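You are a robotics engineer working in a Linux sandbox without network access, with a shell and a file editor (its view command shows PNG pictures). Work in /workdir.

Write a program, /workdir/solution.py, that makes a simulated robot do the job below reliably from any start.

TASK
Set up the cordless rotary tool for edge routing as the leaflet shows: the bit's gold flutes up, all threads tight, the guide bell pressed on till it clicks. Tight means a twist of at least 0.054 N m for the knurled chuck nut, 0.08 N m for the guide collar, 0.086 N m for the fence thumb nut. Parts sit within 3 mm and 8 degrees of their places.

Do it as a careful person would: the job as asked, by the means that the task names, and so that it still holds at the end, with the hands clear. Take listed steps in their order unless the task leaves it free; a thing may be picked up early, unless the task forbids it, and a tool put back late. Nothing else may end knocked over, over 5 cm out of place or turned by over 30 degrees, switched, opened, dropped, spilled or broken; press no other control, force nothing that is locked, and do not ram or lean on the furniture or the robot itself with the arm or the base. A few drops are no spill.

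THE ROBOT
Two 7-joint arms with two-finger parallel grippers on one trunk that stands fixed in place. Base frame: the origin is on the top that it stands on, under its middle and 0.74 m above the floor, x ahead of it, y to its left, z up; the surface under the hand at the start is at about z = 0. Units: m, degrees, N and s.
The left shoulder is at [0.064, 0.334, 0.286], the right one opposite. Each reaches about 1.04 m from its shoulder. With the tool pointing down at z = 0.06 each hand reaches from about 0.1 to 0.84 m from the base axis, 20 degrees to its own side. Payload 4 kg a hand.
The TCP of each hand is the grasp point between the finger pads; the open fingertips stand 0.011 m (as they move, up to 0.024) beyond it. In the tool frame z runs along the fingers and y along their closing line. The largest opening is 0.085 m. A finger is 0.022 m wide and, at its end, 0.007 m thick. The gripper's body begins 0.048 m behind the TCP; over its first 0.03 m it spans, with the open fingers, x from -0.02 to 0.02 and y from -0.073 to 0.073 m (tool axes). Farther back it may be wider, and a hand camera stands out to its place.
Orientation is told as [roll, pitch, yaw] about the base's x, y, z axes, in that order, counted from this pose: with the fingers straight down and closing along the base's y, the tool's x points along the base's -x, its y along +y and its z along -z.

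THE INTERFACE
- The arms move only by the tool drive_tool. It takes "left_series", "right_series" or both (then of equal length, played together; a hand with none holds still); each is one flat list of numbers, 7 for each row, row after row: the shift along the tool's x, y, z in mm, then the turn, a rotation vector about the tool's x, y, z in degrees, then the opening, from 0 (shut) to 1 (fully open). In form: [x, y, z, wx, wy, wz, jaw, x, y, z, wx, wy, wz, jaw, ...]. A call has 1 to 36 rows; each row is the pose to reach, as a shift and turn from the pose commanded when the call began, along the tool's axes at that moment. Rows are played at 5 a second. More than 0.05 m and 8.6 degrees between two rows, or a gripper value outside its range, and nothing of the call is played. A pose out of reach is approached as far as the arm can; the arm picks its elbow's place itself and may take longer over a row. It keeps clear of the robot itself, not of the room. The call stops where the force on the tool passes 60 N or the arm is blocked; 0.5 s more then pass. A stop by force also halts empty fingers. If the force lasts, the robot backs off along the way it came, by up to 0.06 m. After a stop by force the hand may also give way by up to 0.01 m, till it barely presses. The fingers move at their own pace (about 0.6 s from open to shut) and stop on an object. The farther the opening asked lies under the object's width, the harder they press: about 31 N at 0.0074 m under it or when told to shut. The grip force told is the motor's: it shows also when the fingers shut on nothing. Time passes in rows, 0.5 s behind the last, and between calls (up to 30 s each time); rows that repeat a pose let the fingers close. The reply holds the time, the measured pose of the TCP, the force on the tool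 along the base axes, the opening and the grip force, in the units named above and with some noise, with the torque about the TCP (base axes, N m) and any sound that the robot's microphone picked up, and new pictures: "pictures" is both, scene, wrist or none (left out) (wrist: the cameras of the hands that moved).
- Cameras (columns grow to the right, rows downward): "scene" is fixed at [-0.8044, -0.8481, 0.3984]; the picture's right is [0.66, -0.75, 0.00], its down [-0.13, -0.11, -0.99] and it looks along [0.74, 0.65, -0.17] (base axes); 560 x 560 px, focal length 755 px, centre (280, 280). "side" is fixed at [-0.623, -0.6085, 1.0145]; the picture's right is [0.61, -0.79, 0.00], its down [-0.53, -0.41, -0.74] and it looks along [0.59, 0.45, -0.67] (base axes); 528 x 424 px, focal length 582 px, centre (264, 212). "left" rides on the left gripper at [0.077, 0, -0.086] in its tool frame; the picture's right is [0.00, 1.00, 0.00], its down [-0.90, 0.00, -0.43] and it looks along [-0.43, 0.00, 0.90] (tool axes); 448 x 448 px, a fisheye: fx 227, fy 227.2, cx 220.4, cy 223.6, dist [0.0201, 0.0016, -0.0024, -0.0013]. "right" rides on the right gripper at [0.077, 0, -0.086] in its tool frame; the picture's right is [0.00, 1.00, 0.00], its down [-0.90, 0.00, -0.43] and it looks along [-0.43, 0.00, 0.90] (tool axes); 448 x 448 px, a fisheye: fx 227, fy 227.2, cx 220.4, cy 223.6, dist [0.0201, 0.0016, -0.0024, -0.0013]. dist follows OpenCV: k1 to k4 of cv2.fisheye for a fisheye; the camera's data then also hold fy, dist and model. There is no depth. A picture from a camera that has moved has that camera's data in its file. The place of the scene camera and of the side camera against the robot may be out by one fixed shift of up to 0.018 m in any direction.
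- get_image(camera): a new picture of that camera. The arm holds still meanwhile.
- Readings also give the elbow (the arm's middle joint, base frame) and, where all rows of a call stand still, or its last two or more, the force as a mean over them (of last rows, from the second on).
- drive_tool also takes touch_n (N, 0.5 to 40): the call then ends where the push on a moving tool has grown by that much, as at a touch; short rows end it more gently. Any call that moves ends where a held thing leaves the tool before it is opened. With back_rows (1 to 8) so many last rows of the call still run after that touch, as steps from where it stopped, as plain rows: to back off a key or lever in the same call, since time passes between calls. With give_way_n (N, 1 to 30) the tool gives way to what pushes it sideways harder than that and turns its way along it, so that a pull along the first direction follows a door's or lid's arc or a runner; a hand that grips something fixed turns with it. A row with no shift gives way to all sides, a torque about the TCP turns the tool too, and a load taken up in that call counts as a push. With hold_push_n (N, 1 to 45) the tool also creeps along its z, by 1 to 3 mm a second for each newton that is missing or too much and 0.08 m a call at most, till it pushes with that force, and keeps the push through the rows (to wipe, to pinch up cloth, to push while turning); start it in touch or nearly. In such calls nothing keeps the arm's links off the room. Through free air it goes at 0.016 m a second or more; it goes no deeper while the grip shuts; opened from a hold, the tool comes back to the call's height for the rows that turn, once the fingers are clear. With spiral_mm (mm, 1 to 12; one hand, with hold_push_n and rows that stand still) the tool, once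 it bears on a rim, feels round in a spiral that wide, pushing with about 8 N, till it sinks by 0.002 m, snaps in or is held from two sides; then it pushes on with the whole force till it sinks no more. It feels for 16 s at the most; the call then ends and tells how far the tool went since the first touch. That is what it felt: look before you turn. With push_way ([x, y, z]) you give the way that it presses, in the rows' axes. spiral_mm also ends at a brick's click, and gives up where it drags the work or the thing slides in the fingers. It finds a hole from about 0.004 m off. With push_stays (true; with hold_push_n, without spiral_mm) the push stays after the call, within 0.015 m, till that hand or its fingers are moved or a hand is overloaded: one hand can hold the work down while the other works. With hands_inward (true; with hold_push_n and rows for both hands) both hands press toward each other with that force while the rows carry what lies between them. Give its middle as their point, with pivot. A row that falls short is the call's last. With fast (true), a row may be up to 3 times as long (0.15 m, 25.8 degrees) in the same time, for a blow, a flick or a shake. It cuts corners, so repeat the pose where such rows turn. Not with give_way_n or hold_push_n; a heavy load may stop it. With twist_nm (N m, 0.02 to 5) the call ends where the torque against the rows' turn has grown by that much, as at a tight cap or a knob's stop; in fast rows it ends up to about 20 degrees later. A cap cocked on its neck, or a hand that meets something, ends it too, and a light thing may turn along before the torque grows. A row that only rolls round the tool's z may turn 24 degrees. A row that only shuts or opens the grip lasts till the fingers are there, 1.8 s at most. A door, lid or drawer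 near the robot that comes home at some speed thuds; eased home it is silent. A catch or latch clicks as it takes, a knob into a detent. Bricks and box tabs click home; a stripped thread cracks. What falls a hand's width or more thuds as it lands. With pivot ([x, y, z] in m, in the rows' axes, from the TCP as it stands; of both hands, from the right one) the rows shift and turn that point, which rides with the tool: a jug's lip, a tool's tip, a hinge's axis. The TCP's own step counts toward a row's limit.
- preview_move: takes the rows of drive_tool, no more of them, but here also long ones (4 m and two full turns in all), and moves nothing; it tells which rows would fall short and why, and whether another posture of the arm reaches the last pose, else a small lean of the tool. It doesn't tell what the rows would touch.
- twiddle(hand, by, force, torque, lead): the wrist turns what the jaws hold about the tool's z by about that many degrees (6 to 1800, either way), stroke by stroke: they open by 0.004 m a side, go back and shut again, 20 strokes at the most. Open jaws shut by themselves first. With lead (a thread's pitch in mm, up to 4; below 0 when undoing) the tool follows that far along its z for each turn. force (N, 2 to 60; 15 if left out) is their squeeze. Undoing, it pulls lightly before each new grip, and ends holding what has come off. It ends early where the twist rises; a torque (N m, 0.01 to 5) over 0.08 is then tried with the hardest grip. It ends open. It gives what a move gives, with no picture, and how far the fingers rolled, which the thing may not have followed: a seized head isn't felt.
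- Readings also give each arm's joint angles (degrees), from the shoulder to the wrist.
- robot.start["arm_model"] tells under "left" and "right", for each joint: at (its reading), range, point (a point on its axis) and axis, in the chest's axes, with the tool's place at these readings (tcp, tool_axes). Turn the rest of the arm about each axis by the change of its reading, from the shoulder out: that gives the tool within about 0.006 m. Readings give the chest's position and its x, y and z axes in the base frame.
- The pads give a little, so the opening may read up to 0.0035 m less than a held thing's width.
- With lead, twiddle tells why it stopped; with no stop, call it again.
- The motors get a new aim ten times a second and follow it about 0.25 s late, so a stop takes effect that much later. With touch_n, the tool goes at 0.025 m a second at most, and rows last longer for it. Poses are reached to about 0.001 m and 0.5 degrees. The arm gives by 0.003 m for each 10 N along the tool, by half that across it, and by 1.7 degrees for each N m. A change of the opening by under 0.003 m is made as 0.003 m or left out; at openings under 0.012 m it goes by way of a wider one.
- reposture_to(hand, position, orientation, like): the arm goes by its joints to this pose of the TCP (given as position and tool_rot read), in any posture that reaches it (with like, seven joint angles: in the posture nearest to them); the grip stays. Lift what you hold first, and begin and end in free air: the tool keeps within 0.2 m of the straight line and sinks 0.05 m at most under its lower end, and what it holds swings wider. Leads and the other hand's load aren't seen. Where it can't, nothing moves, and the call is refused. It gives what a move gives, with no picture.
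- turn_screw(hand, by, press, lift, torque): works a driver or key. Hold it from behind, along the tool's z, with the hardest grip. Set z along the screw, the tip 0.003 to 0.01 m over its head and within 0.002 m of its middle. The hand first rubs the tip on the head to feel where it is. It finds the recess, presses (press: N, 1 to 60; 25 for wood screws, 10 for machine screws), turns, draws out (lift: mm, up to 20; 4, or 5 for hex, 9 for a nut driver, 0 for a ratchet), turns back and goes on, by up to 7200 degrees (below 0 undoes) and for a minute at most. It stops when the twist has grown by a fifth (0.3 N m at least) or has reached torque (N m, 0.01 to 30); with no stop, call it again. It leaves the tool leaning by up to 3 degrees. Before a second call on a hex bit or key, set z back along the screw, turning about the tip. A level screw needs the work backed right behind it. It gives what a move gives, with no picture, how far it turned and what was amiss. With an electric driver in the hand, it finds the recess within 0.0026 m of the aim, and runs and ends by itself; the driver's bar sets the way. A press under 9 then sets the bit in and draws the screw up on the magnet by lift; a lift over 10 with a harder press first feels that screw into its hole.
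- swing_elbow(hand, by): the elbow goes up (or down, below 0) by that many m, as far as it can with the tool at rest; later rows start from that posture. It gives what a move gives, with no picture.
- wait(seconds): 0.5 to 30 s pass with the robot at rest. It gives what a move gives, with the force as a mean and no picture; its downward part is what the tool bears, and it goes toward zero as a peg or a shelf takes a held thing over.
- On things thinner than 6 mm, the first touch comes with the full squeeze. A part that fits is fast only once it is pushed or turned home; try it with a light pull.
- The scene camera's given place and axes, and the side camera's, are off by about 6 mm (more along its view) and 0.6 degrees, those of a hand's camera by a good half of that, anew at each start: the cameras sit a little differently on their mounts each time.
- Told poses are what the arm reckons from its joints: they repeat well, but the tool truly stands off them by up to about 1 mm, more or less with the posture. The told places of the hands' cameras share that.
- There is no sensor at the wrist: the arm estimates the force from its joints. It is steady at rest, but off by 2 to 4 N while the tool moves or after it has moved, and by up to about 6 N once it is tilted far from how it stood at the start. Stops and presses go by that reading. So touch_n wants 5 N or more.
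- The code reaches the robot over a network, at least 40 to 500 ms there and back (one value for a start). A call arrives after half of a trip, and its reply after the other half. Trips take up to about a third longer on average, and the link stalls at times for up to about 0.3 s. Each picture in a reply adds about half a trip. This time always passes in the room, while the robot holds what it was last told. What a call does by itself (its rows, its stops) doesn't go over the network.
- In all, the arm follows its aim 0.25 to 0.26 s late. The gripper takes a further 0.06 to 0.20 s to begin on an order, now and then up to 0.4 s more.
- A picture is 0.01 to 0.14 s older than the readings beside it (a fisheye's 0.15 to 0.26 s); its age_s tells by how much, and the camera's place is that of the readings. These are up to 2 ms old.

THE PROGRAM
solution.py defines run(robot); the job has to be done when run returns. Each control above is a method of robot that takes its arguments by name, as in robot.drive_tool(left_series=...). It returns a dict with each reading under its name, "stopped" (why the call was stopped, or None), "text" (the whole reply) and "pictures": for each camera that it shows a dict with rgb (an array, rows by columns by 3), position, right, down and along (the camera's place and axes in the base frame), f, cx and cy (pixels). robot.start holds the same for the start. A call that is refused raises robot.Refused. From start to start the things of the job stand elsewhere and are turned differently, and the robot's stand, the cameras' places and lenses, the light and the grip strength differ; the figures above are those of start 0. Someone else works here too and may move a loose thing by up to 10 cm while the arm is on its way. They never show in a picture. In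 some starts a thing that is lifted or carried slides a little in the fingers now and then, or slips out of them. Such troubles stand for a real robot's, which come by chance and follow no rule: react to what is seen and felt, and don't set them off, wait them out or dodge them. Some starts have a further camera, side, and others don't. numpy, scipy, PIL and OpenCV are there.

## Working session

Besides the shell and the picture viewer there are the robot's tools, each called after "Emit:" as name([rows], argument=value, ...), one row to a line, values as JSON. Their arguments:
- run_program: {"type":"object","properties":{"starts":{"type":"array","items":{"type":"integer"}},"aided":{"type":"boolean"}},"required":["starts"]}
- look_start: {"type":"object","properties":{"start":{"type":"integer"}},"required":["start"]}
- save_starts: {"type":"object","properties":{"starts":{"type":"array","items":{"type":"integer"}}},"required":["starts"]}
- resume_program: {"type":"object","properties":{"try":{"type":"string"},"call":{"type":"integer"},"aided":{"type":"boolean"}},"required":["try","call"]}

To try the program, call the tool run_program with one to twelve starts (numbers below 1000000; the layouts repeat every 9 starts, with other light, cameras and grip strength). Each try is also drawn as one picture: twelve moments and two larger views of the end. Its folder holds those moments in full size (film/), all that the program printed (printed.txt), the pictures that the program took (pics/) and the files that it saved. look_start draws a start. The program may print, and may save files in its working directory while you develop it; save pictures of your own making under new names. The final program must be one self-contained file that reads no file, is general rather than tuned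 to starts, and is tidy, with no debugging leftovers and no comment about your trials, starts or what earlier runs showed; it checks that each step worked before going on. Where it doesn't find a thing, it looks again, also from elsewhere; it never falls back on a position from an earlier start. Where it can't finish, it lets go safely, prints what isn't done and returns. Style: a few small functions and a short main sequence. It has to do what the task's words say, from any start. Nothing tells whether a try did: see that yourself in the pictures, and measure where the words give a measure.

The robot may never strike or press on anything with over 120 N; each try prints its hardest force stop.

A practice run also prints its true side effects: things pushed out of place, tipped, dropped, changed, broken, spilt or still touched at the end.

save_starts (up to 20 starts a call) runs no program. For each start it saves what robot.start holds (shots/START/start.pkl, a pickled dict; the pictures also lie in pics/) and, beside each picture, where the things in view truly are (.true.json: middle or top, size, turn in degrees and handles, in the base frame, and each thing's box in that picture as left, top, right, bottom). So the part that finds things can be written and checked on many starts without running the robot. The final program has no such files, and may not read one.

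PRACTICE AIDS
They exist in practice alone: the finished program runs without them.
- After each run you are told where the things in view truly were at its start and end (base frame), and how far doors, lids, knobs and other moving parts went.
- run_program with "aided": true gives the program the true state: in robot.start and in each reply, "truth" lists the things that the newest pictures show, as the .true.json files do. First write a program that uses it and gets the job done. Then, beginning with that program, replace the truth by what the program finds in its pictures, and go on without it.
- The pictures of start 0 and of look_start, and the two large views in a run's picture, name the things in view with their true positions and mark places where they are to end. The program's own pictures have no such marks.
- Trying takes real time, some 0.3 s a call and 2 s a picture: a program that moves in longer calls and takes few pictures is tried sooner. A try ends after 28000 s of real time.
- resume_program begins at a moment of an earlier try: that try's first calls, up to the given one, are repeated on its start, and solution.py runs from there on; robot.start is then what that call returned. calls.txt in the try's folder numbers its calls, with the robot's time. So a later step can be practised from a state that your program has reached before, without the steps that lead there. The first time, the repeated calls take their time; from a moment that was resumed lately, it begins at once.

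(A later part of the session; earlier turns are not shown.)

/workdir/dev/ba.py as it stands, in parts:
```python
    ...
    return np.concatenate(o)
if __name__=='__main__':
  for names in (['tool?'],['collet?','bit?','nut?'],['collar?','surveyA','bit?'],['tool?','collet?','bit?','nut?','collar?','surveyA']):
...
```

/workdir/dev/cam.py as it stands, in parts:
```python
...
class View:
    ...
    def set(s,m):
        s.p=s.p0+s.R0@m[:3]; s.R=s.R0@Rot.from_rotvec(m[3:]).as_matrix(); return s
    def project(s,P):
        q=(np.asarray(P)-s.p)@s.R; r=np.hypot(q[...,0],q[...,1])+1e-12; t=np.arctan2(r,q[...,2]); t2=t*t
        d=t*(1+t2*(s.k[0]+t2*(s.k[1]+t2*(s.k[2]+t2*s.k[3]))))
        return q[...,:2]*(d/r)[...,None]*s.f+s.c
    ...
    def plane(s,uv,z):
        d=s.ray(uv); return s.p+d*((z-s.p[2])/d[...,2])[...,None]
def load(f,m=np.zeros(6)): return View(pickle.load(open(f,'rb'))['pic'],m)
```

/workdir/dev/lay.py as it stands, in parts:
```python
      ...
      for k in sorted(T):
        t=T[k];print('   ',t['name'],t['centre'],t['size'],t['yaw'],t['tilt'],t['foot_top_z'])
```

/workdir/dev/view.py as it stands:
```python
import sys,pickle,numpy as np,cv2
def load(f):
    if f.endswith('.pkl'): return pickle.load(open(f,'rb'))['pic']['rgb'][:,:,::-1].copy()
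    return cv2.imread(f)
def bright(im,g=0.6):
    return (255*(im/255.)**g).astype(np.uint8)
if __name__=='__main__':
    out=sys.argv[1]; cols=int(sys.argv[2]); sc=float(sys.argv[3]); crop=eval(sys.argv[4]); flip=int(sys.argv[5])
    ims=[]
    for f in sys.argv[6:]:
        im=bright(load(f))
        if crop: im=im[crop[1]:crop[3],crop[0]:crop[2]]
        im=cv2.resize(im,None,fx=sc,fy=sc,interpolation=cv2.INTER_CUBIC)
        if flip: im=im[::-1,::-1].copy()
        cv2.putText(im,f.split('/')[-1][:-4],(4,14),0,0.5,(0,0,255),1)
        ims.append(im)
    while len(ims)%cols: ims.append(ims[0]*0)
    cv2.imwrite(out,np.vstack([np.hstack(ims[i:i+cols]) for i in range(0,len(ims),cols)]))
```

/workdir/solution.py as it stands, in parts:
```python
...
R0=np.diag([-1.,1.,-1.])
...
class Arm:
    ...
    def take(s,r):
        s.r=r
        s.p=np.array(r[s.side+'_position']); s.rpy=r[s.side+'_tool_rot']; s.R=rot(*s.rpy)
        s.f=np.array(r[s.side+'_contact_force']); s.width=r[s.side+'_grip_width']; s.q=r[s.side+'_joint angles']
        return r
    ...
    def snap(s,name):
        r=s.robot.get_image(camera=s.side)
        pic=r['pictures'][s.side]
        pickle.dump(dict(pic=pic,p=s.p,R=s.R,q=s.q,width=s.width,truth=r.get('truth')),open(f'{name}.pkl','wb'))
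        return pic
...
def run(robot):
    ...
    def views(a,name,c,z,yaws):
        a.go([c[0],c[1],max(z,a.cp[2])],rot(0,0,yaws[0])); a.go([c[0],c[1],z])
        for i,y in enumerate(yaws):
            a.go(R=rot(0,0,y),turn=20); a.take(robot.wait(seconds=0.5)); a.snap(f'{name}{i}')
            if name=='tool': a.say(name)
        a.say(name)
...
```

```bash
cd /workdir; cat >> dev/cam.py <<'E'
def ortho(v,c,half,res,z=None):
    a=np.arange(-half,half+res/2,res); X,Y=np.meshgrid(a,a,indexing='ij')
    P=np.stack([c[0]-X,c[1]-Y,np.full_like(X,c[2])],-1)
    uv=v.project(P).astype(np.float32)
    return cv2.remap(v.rgb,uv[...,0],uv[...,1],cv2.INTER_CUBIC)
def show(ims,cols,out='dev/a.png',g=0.6):
    ims=[(255*(i[:,:,::-1]/255.)**g).astype(np.uint8) for i in ims]
    while len(ims)%cols: ims.append(ims[0]*0)
    cv2.imwrite(out,np.vstack([np.hstack(ims[i:i+cols]) for i in range(0,len(ims),cols)]))
def grid(im,px):
    im=im.copy(); n=im.shape[0]; c=n//2
    for k in range(-20,21):
        t=int(round(c+k*px))
        if 0<=t<n: im[t,::4]=(255,0,0) if k==0 else (0,160,0); im[::4,t]=(255,0,0) if k==0 else (0,160,0)
    return im
E
python3 - <<'E'
import sys; sys.path.insert(0,'dev')
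from cam import *
R='runs/003_start17/'
ims=[]
for f,c,h in [('tool1',(0.125,-0.05,0.167),0.02),('rack1',(0.155,0.08,0.033),0.02),('rack1',(0.148,0.156,0.034),0.02),('rack1',(0.055,0.103,0.033),0.02),('bell0',(0.093,-0.186,0.014),0.02),('fence0',(0.28,-0.203,0.008),0.05),('bell1',(0.178,-0.221,0.054),0.05),('bell0',(0.178,-0.221,0.054),0.05)]:
    v=load(R+f+'.pkl'); ims.append(grid(ortho(v,c,h,h/195),0.005/(h/195)*(1 if h<0.03 else 2)))
show(ims,4)
E
```

```text
(no output)
```

View /workdir/dev/a.png

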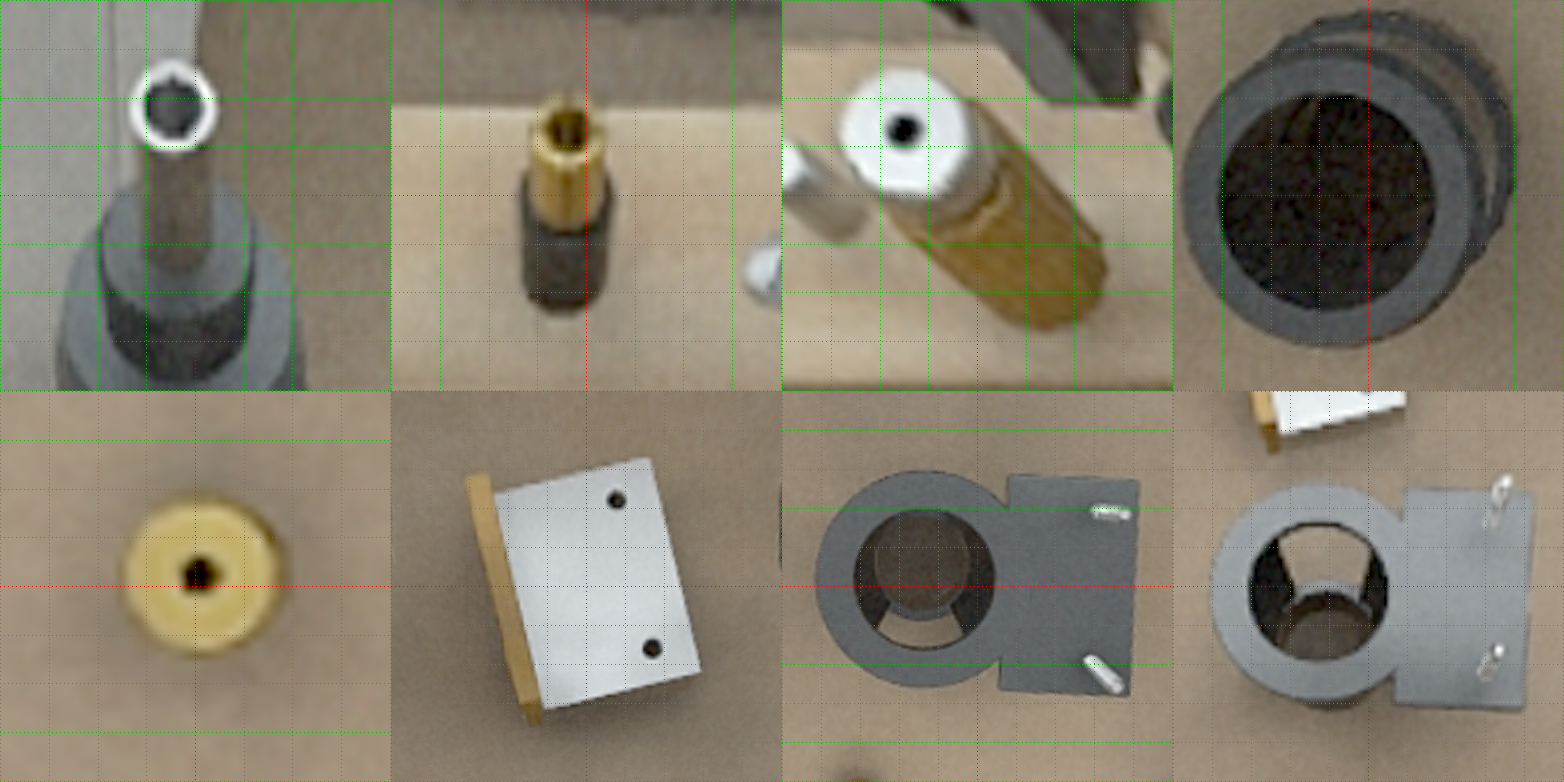

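```bash
cd /workdir
cat > dev/ring.py <<'E'
import sys; sys.path.insert(0,'dev')
from cam import *
def sample(img,uv):
    uv=uv.astype(np.float32); sh=uv.shape[:-1]; uv=uv.reshape(-1,uv.shape[-2],2)
    return cv2.remap(img,uv[...,0],uv[...,1],cv2.INTER_CUBIC).reshape(sh+img.shape[2:])
def ring_fit(v,c,rings,reach):
    res=np.linalg.norm(np.array(c)-v.p)/227/4
    half=reach+max(r for r,_ in rings)+8*res; n=int(half/res); a=np.arange(-n,n+1)*res
    X,Y=np.meshgrid(a,a,indexing='ij')
    img=sample(np.sqrt(v.rgb.astype(np.float32).mean(2)),v.project(np.stack([X,Y,0*X],-1)+c))
    img=cv2.GaussianBlur(img,(0,0),1.5); gx,gy=np.gradient(img)
    g=np.hypot(gx,gy); soft=np.percentile(g,90); gx,gy=gx/np.sqrt(g*g+soft**2),gy/np.sqrt(g*g+soft**2)
    m=int(reach/res); S=0
    for r,sign in rings:
        for t in np.linspace(0,2*np.pi,48,endpoint=False):
            e=np.array([np.cos(t),np.sin(t)]); o=n+e*r/res
            d=sum(e[k]*cv2.getRectSubPix(G.astype(np.float32),(2*m+1,2*m+1),(o[1],o[0])) for k,G in enumerate((gx,gy)))
            S=S+(d*sign if sign else abs(d))/48/len(rings)
    i,j=np.unravel_index(np.argmax(S[1:-1,1:-1]),(2*m-1,2*m-1)); i+=1; j+=1
    sub=lambda a,b,c:0.5*(a-c)/(a-2*b+c)
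    return np.array(c)+[(i-m+sub(*S[i-1:i+2,j]))*res,(j-m+sub(*S[i,j-1:j+2]))*res,0],S[i,j]
F={'tool':(0.167,[(.0027,1),(.0044,-1)]),'collet':(0.033,[(.0017,1),(.0037,0)]),'nut':(0.034,[(.0019,1),(.0064,0)]),'collar':(0.033,[(.0108,1),(.0148,0)])}
def solve(obs,pts):
    names=list(pts); sc=np.r_[[0.003]*3,[0.005]*3]
    def f(x):
        o=[x[:6]*0.4]
        for k,n in enumerate(names):
            o.append([x[6+3*k+2]*0.4/0.5])
            for v,uv in obs[n]: o.append(v.set(x[:6]*sc).project(pts[n]+x[6+3*k:9+3*k]*1e-3)-uv)
        return np.concatenate(o)
    r=least_squares(f,np.zeros(6+3*len(names))); x=r.x
    print('mount',x[:3]*3,np.degrees(x[3:6]*0.005))
    for k,n in enumerate(names):
        P=pts[n]+x[6+3*k:9+3*k]*1e-3
        print(n,P*1000,'res mm',*[(v.plane(uv,P[2])-P)[:2]*1000 for v,uv in obs[n]])
if __name__=='__main__':
  for run,T in [('007_start7',dict(tool=(.125,-.05),collet=(.155,.08),nut=(.164,.167),collar=(.091,.151))),('007_start4',dict(tool=(.125,0),collet=(.155,.13),nut=(.141,.235)))]:
    obs={}; pts={}
    for n in T:
        z,rings=F[n]; pts[n]=np.array([*T[n],z]); obs[n]=[]; sc=[]
        for f in sorted(glob.glob(f'runs/{run}/{n}?.pkl')):
            v=load(f); P,s=ring_fit(v,pts[n],rings,0.008); obs[n].append((v,v.project(P))); sc.append(s)
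        print(n,np.array(sc))
    solve(obs,pts)
E
python3 dev/ring.py
```

```text
tool [0.79 0.76 0.5  0.75]
collet [0.63 0.63 0.62]
nut [0.8  0.8  0.81]
collar [0.44 0.46 0.44]
mount [-1.37  1.08 -8.82] [0.38 0.05 0.05]
tool [125.2  -50.28 166.47] res mm [-0.18  0.11] [ 0.07 -0.21] [0.01 0.19] [ 0.15 -0.09]
collet [154.37  79.92  32.66] res mm [-0.15 -0.16] [-0.01 -0.07] [0.11 0.2 ]
nut [163.97 167.01  33.53] res mm [ 0.22 -0.19] [-0.3   0.04] [-0.    0.17]
collar [ 90.44 148.93  34.11] res mm [-0.44  0.01] [-0.7  -0.19] [ 1.2  -0.01]
tool [0.89 0.91 0.7  0.76]
collet [0.78 0.79 0.68]
nut [0.79 0.79 0.79]
mount [ 1.25 -2.59 -0.35] [ 0.09  0.01 -0.01]
tool [124.6   -0.32 166.92] res mm [0.05 0.02] [-0.07 -0.02] [0.03 0.04] [ 0.02 -0.02]
collet [154.1  129.64  32.95] res mm [-0.05  0.03] [-0.01 -0.1 ] [0.06 0.07]
nut [140.41 234.63  34.15] res mm [-0.    0.13] [ 0.1  -0.13] [-0.08  0.02]
```

```bash
cd /workdir; cat > dev/lib.py <<'E'
import numpy as np, cv2
from scipy.optimize import least_squares
from scipy.spatial.transform import Rotation as Rot
np.set_printoptions(precision=2,suppress=True,linewidth=200)
MM=0.001
UP=np.array([0,0,1.])
DOWN=np.diag([-1.,1.,-1.])
def posed(yaw=0,lean=0):
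    return Rot.from_euler('ZY',[yaw,lean],degrees=True).as_matrix()@DOWN
class View:
    def __init__(s,pic,mount):
        s.rgb=pic['rgb']; s.k=np.array(pic['dist']); s.f=np.array([pic['f'],pic['fy']]); s.c=np.array([pic['cx'],pic['cy']])
        s.R0=Rot.from_matrix(np.array([pic['right'],pic['down'],pic['along']]).T).as_matrix(); s.p0=np.array(pic['position']); s.set(mount)
    def set(s,m):
        s.p=s.p0+s.R0@m[:3]; s.R=s.R0@Rot.from_rotvec(m[3:]).as_matrix(); return s
    def project(s,P):
        q=(np.asarray(P)-s.p)@s.R; r=np.hypot(q[...,0],q[...,1])+1e-12; t=np.arctan2(r,q[...,2]); t2=t*t
        d=t*(1+t2*(s.k[0]+t2*(s.k[1]+t2*(s.k[2]+t2*s.k[3]))))
        return q[...,:2]*(d/r)[...,None]*s.f+s.c
    def ray(s,uv):
        x=(np.asarray(uv,float)-s.c)/s.f; d=np.linalg.norm(x,axis=-1)+1e-12; t=d.copy()
        for _ in range(6): t2=t*t; t=d/(1+t2*(s.k[0]+t2*(s.k[1]+t2*(s.k[2]+t2*s.k[3]))))
        return np.concatenate([x*(np.sin(t)/d)[...,None],np.cos(t)[...,None]],-1)@s.R.T
    def plane(s,uv,z):
        d=s.ray(uv); return s.p+d*((z-s.p[2])/d[...,2])[...,None]
def sample(img,uv):
    uv=uv.astype(np.float32); sh=uv.shape[:-1]; uv=uv.reshape(-1,uv.shape[-2],2)
    return cv2.remap(img,uv[...,0],uv[...,1],cv2.INTER_CUBIC).reshape(sh+img.shape[2:])
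def ring_fit(v,c,rings,reach):
    res=np.linalg.norm(np.array(c)-v.p)/227/4
    half=reach+max(r for r,_ in rings)+8*res; n=int(half/res); a=np.arange(-n,n+1)*res
    X,Y=np.meshgrid(a,a,indexing='ij')
    img=sample(np.sqrt(v.rgb.astype(np.float32).mean(2)),v.project(np.stack([X,Y,0*X],-1)+c))
    img=cv2.GaussianBlur(img,(0,0),1.5); gx,gy=np.gradient(img)
    g=np.hypot(gx,gy); soft=np.percentile(g,90); gx,gy=gx/np.sqrt(g*g+soft**2),gy/np.sqrt(g*g+soft**2)
    m=int(reach/res); S=0
    for r,sign in rings:
        for t in np.linspace(0,2*np.pi,48,endpoint=False):
            e=np.array([np.cos(t),np.sin(t)]); o=n+e*r/res
            d=sum(e[k]*cv2.getRectSubPix(G.astype(np.float32),(2*m+1,2*m+1),(o[1],o[0])) for k,G in enumerate((gx,gy)))
            S=S+(d*sign if sign else abs(d))/48/len(rings)
    i,j=np.unravel_index(np.argmax(S[1:-1,1:-1]),(2*m-1,2*m-1)); i+=1; j+=1
    sub=lambda a,b,c:np.clip(0.5*(a-c)/(a-2*b+c),-1,1)
    return np.array(c)+[(i-m+sub(*S[i-1:i+2,j]))*res,(j-m+sub(*S[i,j-1:j+2]))*res,0],S[i,j]
RINGS={'shaft':[(.0027,1),(.0044,-1)],'collet':[(.0017,1),(.0037,0)],'nut':[(.0019,1),(.0064,0)],'collar':[(.0108,1),(.0148,0)],
 'thumb':[(.0019,1),(.008,0)],'bell':[(.018,0),(.0275,0)],'hole':[(.0024,1)]}
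class Hand:
    def __init__(s,robot,side):
        s.robot=robot; s.side=side; s.sign=1 if side=='left' else -1
        s.read(robot.start); s.jaw=s.width; s.sync(); s.mount=np.zeros(6); s.marks=[]
    def sync(s): s.aim,s.aim_R=s.p.copy(),s.R.copy()
    def read(s,r):
        s.reply=r
        s.p=np.array(r[s.side+'_position']); s.R=Rot.from_euler('xyz',r[s.side+'_tool_rot'],degrees=True).as_matrix()@DOWN
        s.force=np.array(r[s.side+'_contact_force']); s.width=r[s.side+'_grip_width']; s.q=r[s.side+'_joint angles']
        return r
    def say(s,w):
        r=s.reply
        print(s.side[0],w,s.p*1000,'err',(s.p-s.aim)*1000,'f',s.force,'tz',r[s.side+'_wrist_torque'][2],'w',s.width,r[s.side+'_grasp_force'],'q',np.round(s.q).astype(int),'|'.join(l for l in r['text'].split('\n') if not l.startswith(('left_','right_','chest','t:','left joints','right joints'))))
    def move(s,p=None,R=None,jaw=None,step=0.025,turn=8.0,hold=0,**k):
        p=s.aim if p is None else np.array(p,float); R=s.aim_R if R is None else R
        if jaw is not None: s.jaw=jaw
        d=s.aim_R.T@(p-s.aim); w=Rot.from_matrix(s.aim_R.T@R).as_rotvec(degrees=True)
        n=int(min(36-hold,max(1,np.ceil(np.linalg.norm(d)/step),np.ceil(np.linalg.norm(w)/turn))))
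        rows=[[*(d*1000*i/n),*(w*i/n),min(1,s.jaw/0.085)] for i in list(range(1,n+1))+[n]*hold]
        r=s.read(s.robot.drive_tool(**{s.side+'_series':[float(x) for x in np.ravel(rows)]},**k))
        s.aim,s.aim_R=p,R
        if r['stopped'] or np.linalg.norm(s.p-s.aim)>0.003: s.say('STOP'); s.sync(); return False
        return True
    def settle(s,p,R=None,tol=0.0002,tries=6):
        R=s.aim_R if R is None else R
        s.move(p+s.aim-s.p,R)
        for i in range(tries):
            e=p-s.p
            if np.linalg.norm(e[:2])<tol: break
            s.move(s.aim+e*0.8)
        print('  settle',i,(s.p-p)*1000)
    def reposture(s,p,yaw,like):
        s.read(s.robot.reposture_to(hand=s.side,position=[float(x) for x in p],orientation=[0,0,float(yaw)],like=like)); s.aim,s.aim_R=np.array(p,float),posed(yaw); s.say('rep')
    def look(s,name=None):
        s.read(s.robot.wait(seconds=0.5))
        pic=s.robot.get_image(camera=s.side)['pictures'][s.side]
        if name: 
            import pickle; pickle.dump(dict(pic=pic,p=s.p,R=s.R,mount=s.mount,width=s.width),open(name+'.pkl','wb'))
        return View(pic,s.mount)
    def solve(s):
        sc=np.r_[[0.003]*3,[0.005]*3]
        def f(x):
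            o=[x[:6]*0.4]
            for k,(P,obs) in enumerate(s.marks):
                o.append([x[8+3*k]*0.4/0.5])
                for v,uv in obs: o.append(v.set(x[:6]*sc).project(P+x[6+3*k:9+3*k]*MM)-uv)
            return np.concatenate(o)
        x=least_squares(f,np.zeros(6+3*len(s.marks)),loss='soft_l1',f_scale=0.5).x; s.mount=x[:6]*sc
        P=s.marks[-1][0]+x[-3:]*MM
        print('  mount',s.mount[:3]*1000,np.degrees(s.mount[3:]),'P',P*1000,'res',*[(v.plane(uv,P[2])-P)[:2]*1000 for v,uv in s.marks[-1][1]])
        return P
    def locate(s,name,guess,z,yaws,reach=0.006):
        obs=[]; guess=np.array(guess)
        for i,y in enumerate(yaws):
            s.move([guess[0],guess[1],z],posed(y)); v=s.look(f'{name}{i}')
            P,sc=ring_fit(v,guess,RINGS[name],reach); obs.append((v,v.project(P))); print('  ',name,y,P*1000,round(sc,2),s.q)
        s.marks.append((guess,obs)); return s.solve()
def ready(h):
    h.reposture([0.23,h.sign*0.16,0.42],h.sign*50,[45,-18,0,92,0,105,85])
def park(h):
    h.reposture([0.06,h.sign*0.57,0.42],h.sign*180,[-90,-18,0,92,0,105,90]); h.move([0.06,h.sign*0.75,0.42])
def unpark(h):
    h.move([0.06,h.sign*0.57,0.42]); ready(h)
def startup(L,R):
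    R.move([0.25,R.p[1],0.45]); L.move([0.25,L.p[1],0.45]); L.move([0.23,0.16,0.42],posed(50)); ready(L); park(L); ready(R)
def truth(robot):
    T={}
    for t in robot.start['truth']: T.setdefault(t['name'].split()[-1] if 'thumb' not in t['name'] else 'thumb',[]).append(np.array([*t['centre'][:2],t['foot_top_z'][1]]))
    return T
E
cat dev/lib.py > solution.py; cat >> solution.py <<'E'
def run(robot):
    L=Hand(robot,'left'); A=Hand(robot,'right'); T=truth(robot)
    startup(L,A)
    A.move(T['tool'][0]+[0,0,0.1],posed(-80))
    S=A.locate('shaft',T['tool'][0],0.19,[-80,-20,40],0.012)
    A.move(A.aim+0.04*UP); A.move([*T['collet'][0][:2],0.23])
    C=A.locate('collet',T['collet'][0],0.09,[40,0,-40])
    A.move(jaw=0.018,hold=2); A.settle(C+0.017*UP); v=A.look('g0'); print(ring_fit(v,C,RINGS['collet'],0.003)[0]*1000); A.say('pre')
    A.move(jaw=0,hold=3); A.say('shut'); off=A.R.T@(C-A.p); print('off',off*1000);v=A.look('g1')
    A.move(A.aim+0.02*UP,step=0.005); A.say('lift'); A.look('g2')
    A.move([*A.aim[:2],0.24]); A.move([*S[:2],0.24]); 
    tgt=S+0.020*UP-A.aim_R@off
    A.settle(tgt+0.015*UP); v=A.look('g3'); print(ring_fit(v,S,RINGS['shaft'],0.003)[0]*1000)
    A.settle(tgt+0.002*UP); A.look('g4')
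    for i in range(8):
        ok=A.move(A.aim-0.002*UP,touch_n=5); A.say('down')
        if not ok: break
    A.look('g5'); A.move(jaw=0.02,hold=2); A.look('g6'); A.move(A.aim+0.02*UP); A.move(jaw=0.085,hold=2); A.move([*S[:2],0.19]); A.look('g7')
E
```

```text
(no output)
```

Emit:
run_program(starts=[17], aided=true)

```text
start 17: the program ran to its end; ended at 81 s after 71 calls; force stops 0; side effects: none; picture: runs/008_start17/film.png
truly, at the start (base frame, m): collet middle [0.155, 0.08, 0.023], turned -90.0 degrees; fluted trimming bit middle [0.155, 0.13, 0.041], turned -90.0 degrees; edge fence middle [0.28, -0.203, 0.009], turned -76.0 degrees; knurled chuck nut middle [0.148, 0.156, 0.023], turned -91.0 degrees; guide collar middle [0.055, 0.103, 0.017], turned -70.0 degrees; guide bell middle [0.178, -0.221, 0.036], turned -92.0 degrees; fence thumb nut middle [0.093, -0.186, 0.007], turned -108.0 degrees; fence thumb nut middle [-0.025, -0.122, 0.007], turned -112.0 degrees; edge guide leaflet middle [0.303, 0.159, 0.133], turned -96.0 degrees; cordless rotary tool middle [0.125, -0.05, 0.087], turned -90.0 degrees
truly, at the end (base frame, m): collet middle [0.125, -0.05, 0.165], turned -90.0 degrees; fluted trimming bit middle [0.155, 0.13, 0.041], turned -90.0 degrees; edge fence middle [0.28, -0.203, 0.009], turned -76.0 degrees; knurled chuck nut middle [0.148, 0.156, 0.023], turned -91.0 degrees; guide collar middle [0.055, 0.103, 0.017], turned -70.0 degrees; guide bell middle [0.178, -0.221, 0.036], turned -92.0 degrees; fence thumb nut middle [0.093, -0.186, 0.007], turned -108.0 degrees; fence thumb nut middle [-0.025, -0.122, 0.007], turned -112.0 degrees; cordless rotary tool middle [0.125, -0.05, 0.087],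 turned -90.0 degrees; edge guide leaflet middle [0.303, 0.159, 0.133], turned -96.0 degrees; blue t-shirt middle [0.064, 0.567, 0.032], its own corners (two of the hem, then the upper outer ends) [[0.059, 0.646, 0.001], [0.068, 0.574, 0.001], [-0.034, 0.517, 0.001], [0.141, 0.622, 0.001]], the middle of its top edge [0.042, 0.483, 0.005], 20% lying open
81 [38.5, 10.2, -42.9, 122.8, 8.9, 50.0, 133.4]
  mount [-0.19  1.46 -0.28] [-0.03 -0.    0.  ] P [125.21 -49.88 166.98] res [ 0.01 -0.1 ] [-0.11  0.12] [ 0.06 -0.03]
   collet 40 [155.34  79.55  33.  ] 0.68 [54.4, 36.5, -32.7, 108.0, 27.6, 43.4, 117.6]
   collet 0 [155.38  79.7   33.  ] 0.68 [61.9, 34.1, -21.2, 108.3, 17.7, 40.8, 86.8]
   collet -40 [154.86  79.82  33.  ] 0.74 [69.1, 32.6, -10.8, 108.7, 8.9, 39.6, 54.9]
  mount [-0.28  1.51  0.05] [-0.04  0.08  0.04] P [155.29  79.79  32.97] res [ 0.06 -0.06] [0.2  0.04] [-0.26  0.07]
  settle 5 [-0.99 -0.39 -0.27]
[154.86  79.71  32.97]
r pre [154.4  79.5  49.7] err [-0.27 -0.01  0.17] f [-0.7  0.4  0.1] tz 0.02 w 0.018 0.2 q [ 70  37 -10 111  11  33  53] 
r shut [154.7  79.6  49.8] err [0.03 0.09 0.27] f [ 1.1 -0.6  1.8] tz -0.07 w 0.0071 36.6 q [ 70  37 -10 110  11  33  54] 
off [-0.36  0.52 16.83]
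r lift [154.6  79.2  69.9] err [-0.07 -0.31  0.37] f [ 0.4 -0.2  1. ] tz -0.15 w 0.0071 37.1 q [ 70  35  -9 110   9  36  55] 
  settle 1 [-0.1  -0.15 -0.21]
[125.45 -50.28 166.98]
  settle 0 [ 0.1  -0.15  0.09]
r down [124.9 -49.9 204. ] err [-0.23 -0.06  0.32] f [0.5 0.8 2.8] tz 0.27 w 0.0071 36.5 q [ 62   6 -16 122   2  52  61] 
r down [125.2 -50.2 202. ] err [ 0.07 -0.36  0.32] f [0.8 0.2 3.9] tz 0.19 w 0.0071 36.5 q [ 62   6 -16 122   2  52  61] 
r down [124.9 -50.  199.7] err [-0.23 -0.16  0.02] f [0.7 0.5 1.8] tz 0.22 w 0.0071 36.5 q [ 62   6 -16 122   2  52  61] 
r down [125.  -50.1 197.8] err [-0.13 -0.26  0.12] f [ 1.5 -1.4  1.1] tz 0.24 w 0.0071 36.2 q [ 62   6 -16 123   2  51  61] 
r down [124.8 -50.  195.6] err [-0.33 -0.16 -0.08] f [ 0.3 -0.8  2.5] tz 0.21 w 0.0071 37.2 q [ 62   7 -16 123   2  51  61] 
r down [124.8 -50.2 193.4] err [-0.33 -0.36 -0.28] f [1.  0.6 0.9] tz 0.17 w 0.0071 36.4 q [ 62   7 -16 123   2  50  61] 
r down [125.  -50.2 191.8] err [-0.13 -0.36  0.12] f [ 2.  -1.   2.1] tz 0.24 w 0.0071 36.6 q [ 62   7 -16 123   2  50  61] 
r STOP [125.  -50.3 191.8] err [-0.13 -0.46  2.12] f [ 3.3 -1.6  0.7] tz 0.2 w 0.0071 36.8 q [ 62   7 -16 123   2  50  61] stopped in row 1 (right hand): the force on the tool changed by as much as was asked; the commanded pose now lies on the row's line, as far along as the tool got
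r down [125.  -50.3 191.8] err [0. 0. 0.] f [ 3.3 -1.6  0.7] tz 0.2 w 0.0071 36.8 q [ 62   7 -16 123   2  50  61] stopped in row 1 (right hand): the force on the tool changed by as much as was asked; the commanded pose now lies on the row's line, as far along as the tool got
```

```bash
cd /workdir; R=$(ls -d runs/* | tail -1); head -22 $R/printed.txt | cut -c1-220;  python3 dev/view.py dev/a.png 4 3.5 "(170,190,280,320)" 1 $R/g?.pkl
```

```text
l rep [230.1 160.6 420.3] err [0.1 0.6 0.3] f [ 1. -3. -1.] tz -0.23 w 0.0853 0.0 q [ 41 -10  -3  94   0  95  86] 
l rep [ 59.8 569.9 420.3] err [-0.2 -0.1  0.3] f [ 0.8 -2.8 -1.6] tz 0.06 w 0.0853 0.1 q [-86 -10   4  95   0  95  89] 
r rep [ 230.1 -160.1  420.3] err [ 0.1 -0.1  0.3] f [ 1.9 -1.2  0.2] tz 0.18 w 0.0853 0.0 q [ 46 -10   1  95   0  95  85] 
   shaft -80 [125.09 -48.08 167.  ] 0.81 [55.3, 7.8, -23.7, 123.3, 4.2, 49.6, 18.4]
   shaft -20 [123.38 -48.93 167.  ] 0.91 [47.7, 8.8, -32.5, 123.0, 6.2, 49.8, 76.2]
   shaft 40 [123.7  -50.98 167.  ] 0.81 [38.5, 10.2, -42.9, 122.8, 8.9, 50.0, 133.4]
  mount [-0.19  1.46 -0.28] [-0.03 -0.    0.  ] P [125.21 -49.88 166.98] res [ 0.01 -0.1 ] [-0.11  0.12] [ 0.06 -0.03]
   collet 40 [155.34  79.55  33.  ] 0.68 [54.4, 36.5, -32.7, 108.0, 27.6, 43.4, 117.6]
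   collet 0 [155.38  79.7   33.  ] 0.68 [61.9, 34.1, -21.2, 108.3, 17.7, 40.8, 86.8]
   collet -40 [154.86  79.82  33.  ] 0.74 [69.1, 32.6, -10.8, 108.7, 8.9, 39.6, 54.9]
  mount [-0.28  1.51  0.05] [-0.04  0.08  0.04] P [155.29  79.79  32.97] res [ 0.06 -0.06] [0.2  0.04] [-0.26  0.07]
  settle 5 [-0.99 -0.39 -0.27]
[154.86  79.71  32.97]
r pre [154.4  79.5  49.7] err [-0.27 -0.01  0.17] f [-0.7  0.4  0.1] tz 0.02 w 0.018 0.2 q [ 70  37 -10 111  11  33  53] 
r shut [154.7  79.6  49.8] err [0.03 0.09 0.27] f [ 1.1 -0.6  1.8] tz -0.07 w 0.0071 36.6 q [ 70  37 -10 110  11  33  54] 
off [-0.36  0.52 16.83]
r lift [154.6  79.2  69.9] err [-0.07 -0.31  0.37] f [ 0.4 -0.2  1. ] tz -0.15 w 0.0071 37.1 q [ 70  35  -9 110   9  36  55] 
  settle 1 [-0.1  -0.15 -0.21]
[125.45 -50.28 166.98]
  settle 0 [ 0.1  -0.15  0.09]
r down [124.9 -49.9 204. ] err [-0.23 -0.06  0.32] f [0.5 0.8 2.8] tz 0.27 w 0.0071 36.5 q [ 62   6 -16 122   2  52  61] 
r down [125.2 -50.2 202. ] err [ 0.07 -0.36  0.32] f [0.8 0.2 3.9] tz 0.19 w 0.0071 36.5 q [ 62   6 -16 122   2  52  61] 
```

View /workdir/dev/a.png

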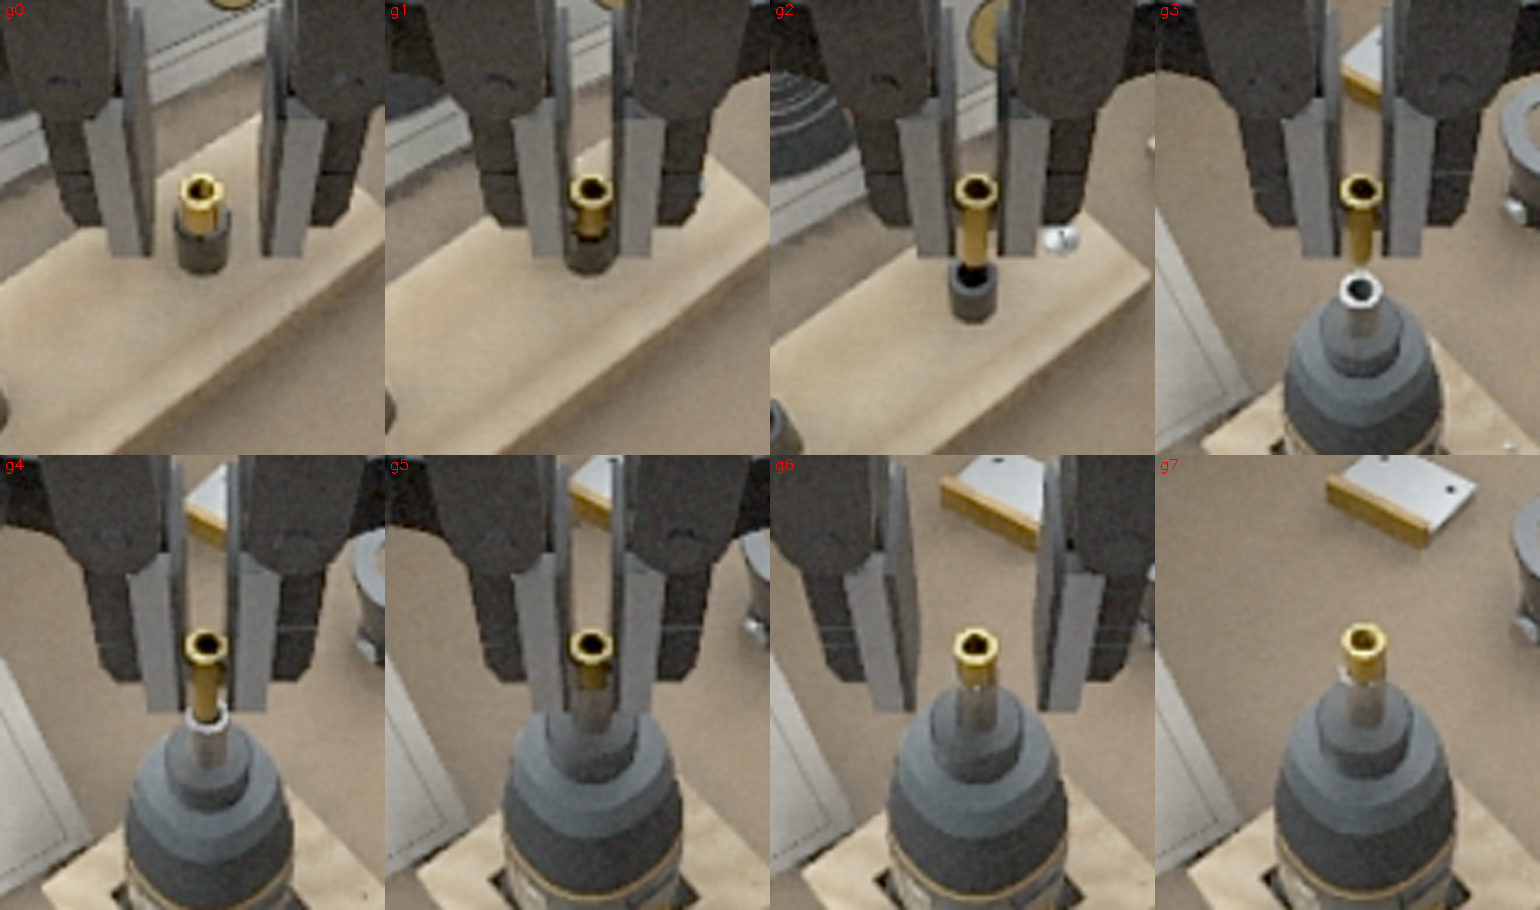

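```bash
cd /workdir
cat >> dev/lib.py <<'E'
def rod_side(v,c,z0,z1,radius,reach,chan):
    """lateral position of an upright rod: returns a point on the plane through camera and rod, normal, score"""
    c=np.array(c,float); d=(c-v.p)[:2]; n=np.array([-d[1],d[0],0])/np.linalg.norm(d)
    res=0.0001; m=int((reach+3*radius)/res); a=np.arange(-m,m+1)*res; zs=np.linspace(z0,z1,30)
    P=np.array([c[0],c[1],0])+zs[:,None,None]*UP+a[None,:,None]*n
    prof=sample(chan,v.project(P)).mean(0)
    t=np.arange(-int(3*radius/res),int(3*radius/res)+1)*res/radius/0.9
    k=(1-t*t)*np.exp(-t*t/2); k-=k.mean(); s=np.convolve(prof,k/abs(k).sum(),'valid'); i=np.argmax(s)
    return c+n*(i-(len(s)-1)/2)*res,n,s[i]
def gold(v):
    x=v.rgb.astype(np.float32)+8; return np.log((x[...,0]+x[...,1])/2/x[...,2])
def cross(sides):
    A=np.array([n[:2] for _,n,_ in sides]); b=np.array([p@n for p,n,_ in sides]); x=np.linalg.lstsq(A,b,rcond=None)[0]
    print('  rod',x*1000,(A@x-b)*1000,np.array([s for *_,s in sides])); return x
def grab(h,P,depth,jaw,name):
    h.move(jaw=jaw,hold=2); h.settle(P+depth*UP); h.look(name+'_pre')
    off=h.R.T@(P-h.p); h.move(jaw=0,hold=3); h.say('shut'); off=h.R.T@(P-h.p); print('off',off*1000); off[1]=0; h.look(name+'_shut')
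    return off
def lower(h,dist,step=0.002,force=6):
    for i in range(int(round(dist/step))):
        ok=h.move(h.aim-step*UP,touch_n=force)
        if not ok: break
    h.say('low')
def release(h,jaw,up=0.03):
    h.move(jaw=jaw,hold=2); h.move(h.aim+up*UP)
def collet(A,T,st):
    A.move(T['tool'][0]+[0,0,0.1],posed(-80))
    S=st['S']=A.locate('shaft',T['tool'][0],0.19,[-80,-20,40],0.012)
    A.move(A.aim+0.04*UP); A.move([*T['collet'][0][:2],0.23])
    C=A.locate('collet',T['collet'][0],0.09,[40,0,-40])
    off=grab(A,C,0.017,0.018,'collet')
    A.move(A.aim+0.02*UP,step=0.005)
    A.move([*A.aim[:2],0.24]); A.move([*S[:2],0.24]); 
    A.settle(S+0.022*UP-A.aim_R@off); lower(A,0.016); release(A,0.02)
def bit(A,T,st):
    A.move(jaw=0.085); S=st['S']
    C=st['C']=A.locate('collet',S+0.008*UP,0.2,[-40,0,40])
    B=T['bit'][0]; A.move(A.aim+0.04*UP); A.move([*B[:2],0.23]); V=[]
    for y in (45,0,-45): A.move([*B[:2],0.09],posed(y)); V.append(A.look(f'bit{len(V)}'))
    top=cross([rod_side(v,B,0.056,0.069,0.0016,0.003,gold(v)) for v in V]); low=cross([rod_side(v,B,0.044,0.056,0.0016,0.003,gold(v)) for v in V])
    B=np.array([*(top+low)/2,0.012]); off=grab(A,B,0.05,0.016,'bit')
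    A.move(A.aim+0.02*UP,step=0.005); A.look('bit_up')
    A.move([*A.aim[:2],0.26]); A.move([*S[:2],0.26]); A.settle(C+0.012*UP-A.aim_R@off); A.look('bit_over')
    A.settle(C+0.002*UP-A.aim_R@off); A.look('bit_near'); lower(A,0.028); A.look('bit_in'); release(A,0.016,0.035); A.move(jaw=0.085,hold=2); A.look('bit_done')
def nut(A,T,st):
    S=st['S']; V=[]
    for y in (-45,0,45): A.move([*S[:2],0.225],posed(y)); V.append(A.look(f'tip{len(V)}'))
    top=cross([rod_side(v,S,0.2,0.212,0.0016,0.003,gold(v)) for v in V]); low=cross([rod_side(v,S,0.188,0.2,0.0016,0.003,gold(v)) for v in V])
    N=T['nut'][0]; A.move(A.aim+0.04*UP); A.move([*N[:2],0.25])
    N=A.locate('nut',N,0.07,[45,0,-45]); off=grab(A,N,0.012,0.026,'nut')
    A.move(A.aim+0.02*UP,step=0.005); A.look('nut_up')
    A.move([*A.aim[:2],0.28]); A.move([*S[:2],0.28]); A.settle(np.array([*top,0.24])-A.aim_R@off); A.look('nut_over')
    lower(A,0.016,0.004); A.settle(np.array([*top,0.222])-A.aim_R@off);  lower(A,0.014); A.look('nut_thru')
    A.settle(np.array([*S[:2],0.2])-A.aim_R@off); lower(A,0.03); A.look('nut_on')
def twid(h,by,**k):
    r=h.read(h.robot.twiddle(hand=h.side,by=by,**k)); h.say('twid'); h.sync(); h.jaw=h.width; return r
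import pickle,os
def save(name,L,A,st):
    pickle.dump(([{k:v for k,v in h.__dict__.items() if k not in('robot','reply')} for h in (L,A)],st),open(name+'.state','wb'))
E
cat dev/lib.py > solution.py; cat >> solution.py <<'E'
def run(robot):
    print(os.getcwd(),os.path.exists('/workdir/runs'),os.listdir('.'))
    L=Hand(robot,'left'); A=Hand(robot,'right'); T=truth(robot); st={}
    startup(L,A); collet(A,T,st); bit(A,T,st); nut(A,T,st)
    for i in range(3):
        twid(A,360,force=15,torque=0.07,lead=0.8); A.look(f'tw{i}')
E
```

```text
(no output)
```

Emit:
run_program(starts=[17], aided=true)

```text
start 17: the program ran to its end; ended at 304 s after 214 calls; force stops 0; side effects: none; picture: runs/009_start17/film.png
truly, at the start (base frame, m): collet middle [0.155, 0.08, 0.023], turned -90.0 degrees; fluted trimming bit middle [0.155, 0.13, 0.041], turned -90.0 degrees; edge fence middle [0.28, -0.203, 0.009], turned -76.0 degrees; knurled chuck nut middle [0.148, 0.156, 0.023], turned -91.0 degrees; guide collar middle [0.055, 0.103, 0.017], turned -70.0 degrees; guide bell middle [0.178, -0.221, 0.036], turned -92.0 degrees; fence thumb nut middle [0.093, -0.186, 0.007], turned -108.0 degrees; fence thumb nut middle [-0.025, -0.122, 0.007], turned -112.0 degrees; edge guide leaflet middle [0.303, 0.159, 0.133], turned -96.0 degrees; cordless rotary tool middle [0.125, -0.05, 0.087], turned -90.0 degrees
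truly, at the end (base frame, m): collet middle [0.125, -0.05, 0.165], turned -106.0 degrees; fluted trimming bit middle [0.125, -0.05, 0.183], turned -86.0 degrees; edge fence middle [0.28, -0.203, 0.009], turned -76.0 degrees; knurled chuck nut middle [0.125, -0.05, 0.169], turned -91.0 degrees; guide collar middle [0.055, 0.103, 0.017], turned -70.0 degrees; guide bell middle [0.178, -0.221, 0.036], turned -92.0 degrees; fence thumb nut middle [0.093, -0.186, 0.007], turned -108.0 degrees; fence thumb nut middle [-0.025, -0.122, 0.007], turned -112.0 degrees; cordless rotary tool middle [0.125, -0.05, 0.087], turned -90.0 degrees; edge guide leaflet middle [0.303, 0.159, 0.133], turned -96.0 degrees; blue t-shirt middle [0.064, 0.567, 0.032], its own corners (two of the hem, then the upper outer ends) [[0.059, 0.646, 0.001], [0.068, 0.574, 0.001], [-0.034, 0.517, 0.001], [0.141, 0.622, 0.001]], the middle of its top edge [0.042, 0.483, 0.005], 20% lying open
 the force on the tool changed by as much as was asked; the commanded pose now lies on the row's line, as far along as the tool got
r low [124.3 -49.1 203.3] err [0. 0. 0.] f [ 0.2 -0.9  3.6] tz 0.07 w 0.0031 31.7 q [ 80   5   4 123   0  52  58] stopped in row 1 (right hand): the force on the tool changed by as much as was asked; the commanded pose now lies on the row's line, as far along as the tool got
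  rod [125.2  -49.77] [-0.1   0.14 -0.1 ] [0.47 0.47 0.56]
  rod [125.55 -49.92] [-0.06  0.08 -0.06] [0.49 0.47 0.52]
   nut 45 [148.3  155.51  34.  ] 0.75 [79.3, 40.7, -0.4, 95.1, 0.3, 44.2, 145.2]
   nut 0 [148.24 155.83  34.  ] 0.71 [86.8, 40.8, 11.5, 95.4, -10.8, 44.8, 110.0]
   nut -45 [148.14 156.07  34.  ] 0.74 [94.4, 42.1, 23.5, 95.7, -21.4, 46.8, 73.6]
  mount [-0.25  1.45 -0.51] [-0.02  0.07  0.04] P [148.43 155.82  33.75] res [ 0.02 -0.11] [0.05 0.03] [-0.1   0.09]
  settle 4 [ 0.17 -0.02 -0.05]
r shut [148.6 155.8  45.6] err [ 0.14 -0.97 -0.97] f [-0.7  0.1  0.4] tz -0.12 w 0.0149 37.0 q [ 94  45  23  96 -23  44  75] 
off [ 0.15 -0.11 11.85]
  settle 5 [ 0.39 -0.12  0.35]
r low [125.9 -50.  235.6] err [ 0.54 -0.67 -0.2 ] f [ 2.3 -0.1  2.3] tz 0.03 w 0.0149 36.8 q [102   2  26 119  -1  59  60] 
  settle 5 [-0.21 -0.62 -0.25]
r low [124.9 -50.  219.8] err [ 0.1  -0.43  0.29] f [1.6 0.4 1.7] tz 0.19 w 0.0149 36.9 q [101   3  26 121  -2  56  61] 
  settle 2 [-0.11  0.12 -0.35]
r STOP [125.3 -50.  194. ] err [ 0.56 -0.55  0.21] f [ 1.2 -1.2  1.8] tz 0.2 w 0.0149 36.6 q [105   6  31 124  -4  51  64] stopped in row 1 (right hand): the force on the tool changed by as much as was asked; the commanded pose now lies on the row's line, as far along as the tool got
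r low [125.3 -50.  194. ] err [0. 0. 0.] f [ 1.2 -1.2  1.8] tz 0.2 w 0.0149 36.6 q [105   6  31 124  -4  51  64] stopped in row 1 (right hand): the force on the tool changed by as much as was asked; the commanded pose now lies on the row's line, as far along as the tool got
r twid [125.4 -50.4 193.2] err [ 0.1 -0.4 -0.8] f [ 1.1 -0.9  0.9] tz -0.04 w 0.0229 0.1 q [ 111    6   38  125   -5   50 -115] fingers rolled: 360.0|strokes: 3
r twid [124.7 -50.8 192.3] err [-0.7 -0.4 -0.9] f [0.1 0.8 0.4] tz 0.04 w 0.0229 0.2 q [  74    6   -2  124    0   50 -122] fingers rolled: 360.0|strokes: 3
r twid [125.4 -50.5 191.8] err [ 0.7  0.3 -0.5] f [-0.2 -2.4  1.6] tz 0.19 w 0.0232 0.1 q [ 59   7 -18 124   2  50 -62] fingers rolled: 329.0|strokes: 4|stopped: the twist at the wrist rose to the torque asked for
```

```bash
cd /workdir; R=$(ls -d runs/* | tail -1); head -1 $R/printed.txt; sed -n '17,44p' $R/printed.txt | cut -c1-170;  python3 dev/view.py dev/a.png 6 2.6 "(175,170,275,320)" 1 $R/bit_{pre,up,over,near,in,done}.pkl $R/tip?.pkl $R/nut_{pre,up,over,thru,on}.pkl $R/tw?.pkl
```

```text
/workdir/runs/009_start17 True ['.link', 'solution.py', 'printed.txt', 'pics']
r STOP [125.8 -50.7 204.6] err [ 0.43 -0.44  4.34] f [ 0.6 -0.7  1.2] tz -0.13 w 0.0068 36.3 q [ 63   6 -14 122   2  53  62] stopped in row 1 (right hand): the force on t
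r low [125.8 -50.7 204.6] err [0. 0. 0.] f [ 0.6 -0.7  1.2] tz -0.13 w 0.0068 36.3 q [ 63   6 -14 122   2  53  62] stopped in row 1 (right hand): the force on the tool ch
   collet -40 [125.2  -50.16 174.98] 0.83 [63.1, 6.1, -15.3, 122.3, 2.6, 51.6, 59.7]
   collet 0 [125.25 -50.14 174.98] 0.81 [58.7, 6.5, -20.0, 122.2, 3.1, 51.6, 99.3]
   collet 40 [125.42 -49.82 174.98] 0.75 [54.0, 7.0, -24.9, 121.9, 3.7, 51.9, 138.7]
  mount [-0.25  1.37 -0.58] [-0.02  0.07  0.03] P [125.14 -50.01 175.1 ] res [-0.04  0.  ] [-0.06 -0.08] [0.12 0.12]
  rod [155.   129.78] [-0.06  0.08 -0.06] [0.51 0.5  0.52]
  rod [155.14 129.83] [-0.02  0.03 -0.02] [0.43 0.46 0.44]
  settle 5 [-0.47  0.7  -0.1 ]
r shut [154.6 130.5  61.9] err [0.53 0.64 0.56] f [ 1.7 -1.2  1.6] tz 0.1 w 0.0031 31.4 q [ 81  39   5 101  -4  40  60] 
off [-0.82 -0.33 49.9 ]
  settle 5 [-0.15 -0.17  0.1 ]
  settle 0 [-0.05  0.03 -0.1 ]
r STOP [124.3 -49.1 203.3] err [-0.83  1.02  0.7 ] f [ 0.2 -0.9  3.6] tz 0.07 w 0.0031 31.7 q [ 80   5   4 123   0  52  58] stopped in row 1 (right hand): the force on th
r low [124.3 -49.1 203.3] err [0. 0. 0.] f [ 0.2 -0.9  3.6] tz 0.07 w 0.0031 31.7 q [ 80   5   4 123   0  52  58] stopped in row 1 (right hand): the force on the tool cha
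  rod [125.2  -49.77] [-0.1   0.14 -0.1 ] [0.47 0.47 0.56]
  rod [125.55 -49.92] [-0.06  0.08 -0.06] [0.49 0.47 0.52]
   nut 45 [148.3  155.51  34.  ] 0.75 [79.3, 40.7, -0.4, 95.1, 0.3, 44.2, 145.2]
   nut 0 [148.24 155.83  34.  ] 0.71 [86.8, 40.8, 11.5, 95.4, -10.8, 44.8, 110.0]
   nut -45 [148.14 156.07  34.  ] 0.74 [94.4, 42.1, 23.5, 95.7, -21.4, 46.8, 73.6]
  mount [-0.25  1.45 -0.51] [-0.02  0.07  0.04] P [148.43 155.82  33.75] res [ 0.02 -0.11] [0.05 0.03] [-0.1   0.09]
  settle 4 [ 0.17 -0.02 -0.05]
r shut [148.6 155.8  45.6] err [ 0.14 -0.97 -0.97] f [-0.7  0.1  0.4] tz -0.12 w 0.0149 37.0 q [ 94  45  23  96 -23  44  75] 
off [ 0.15 -0.11 11.85]
  settle 5 [ 0.39 -0.12  0.35]
r low [125.9 -50.  235.6] err [ 0.54 -0.67 -0.2 ] f [ 2.3 -0.1  2.3] tz 0.03 w 0.0149 36.8 q [102   2  26 119  -1  59  60] 
  settle 5 [-0.21 -0.62 -0.25]
r low [124.9 -50.  219.8] err [ 0.1  -0.43  0.29] f [1.6 0.4 1.7] tz 0.19 w 0.0149 36.9 q [101   3  26 121  -2  56  61] 
```

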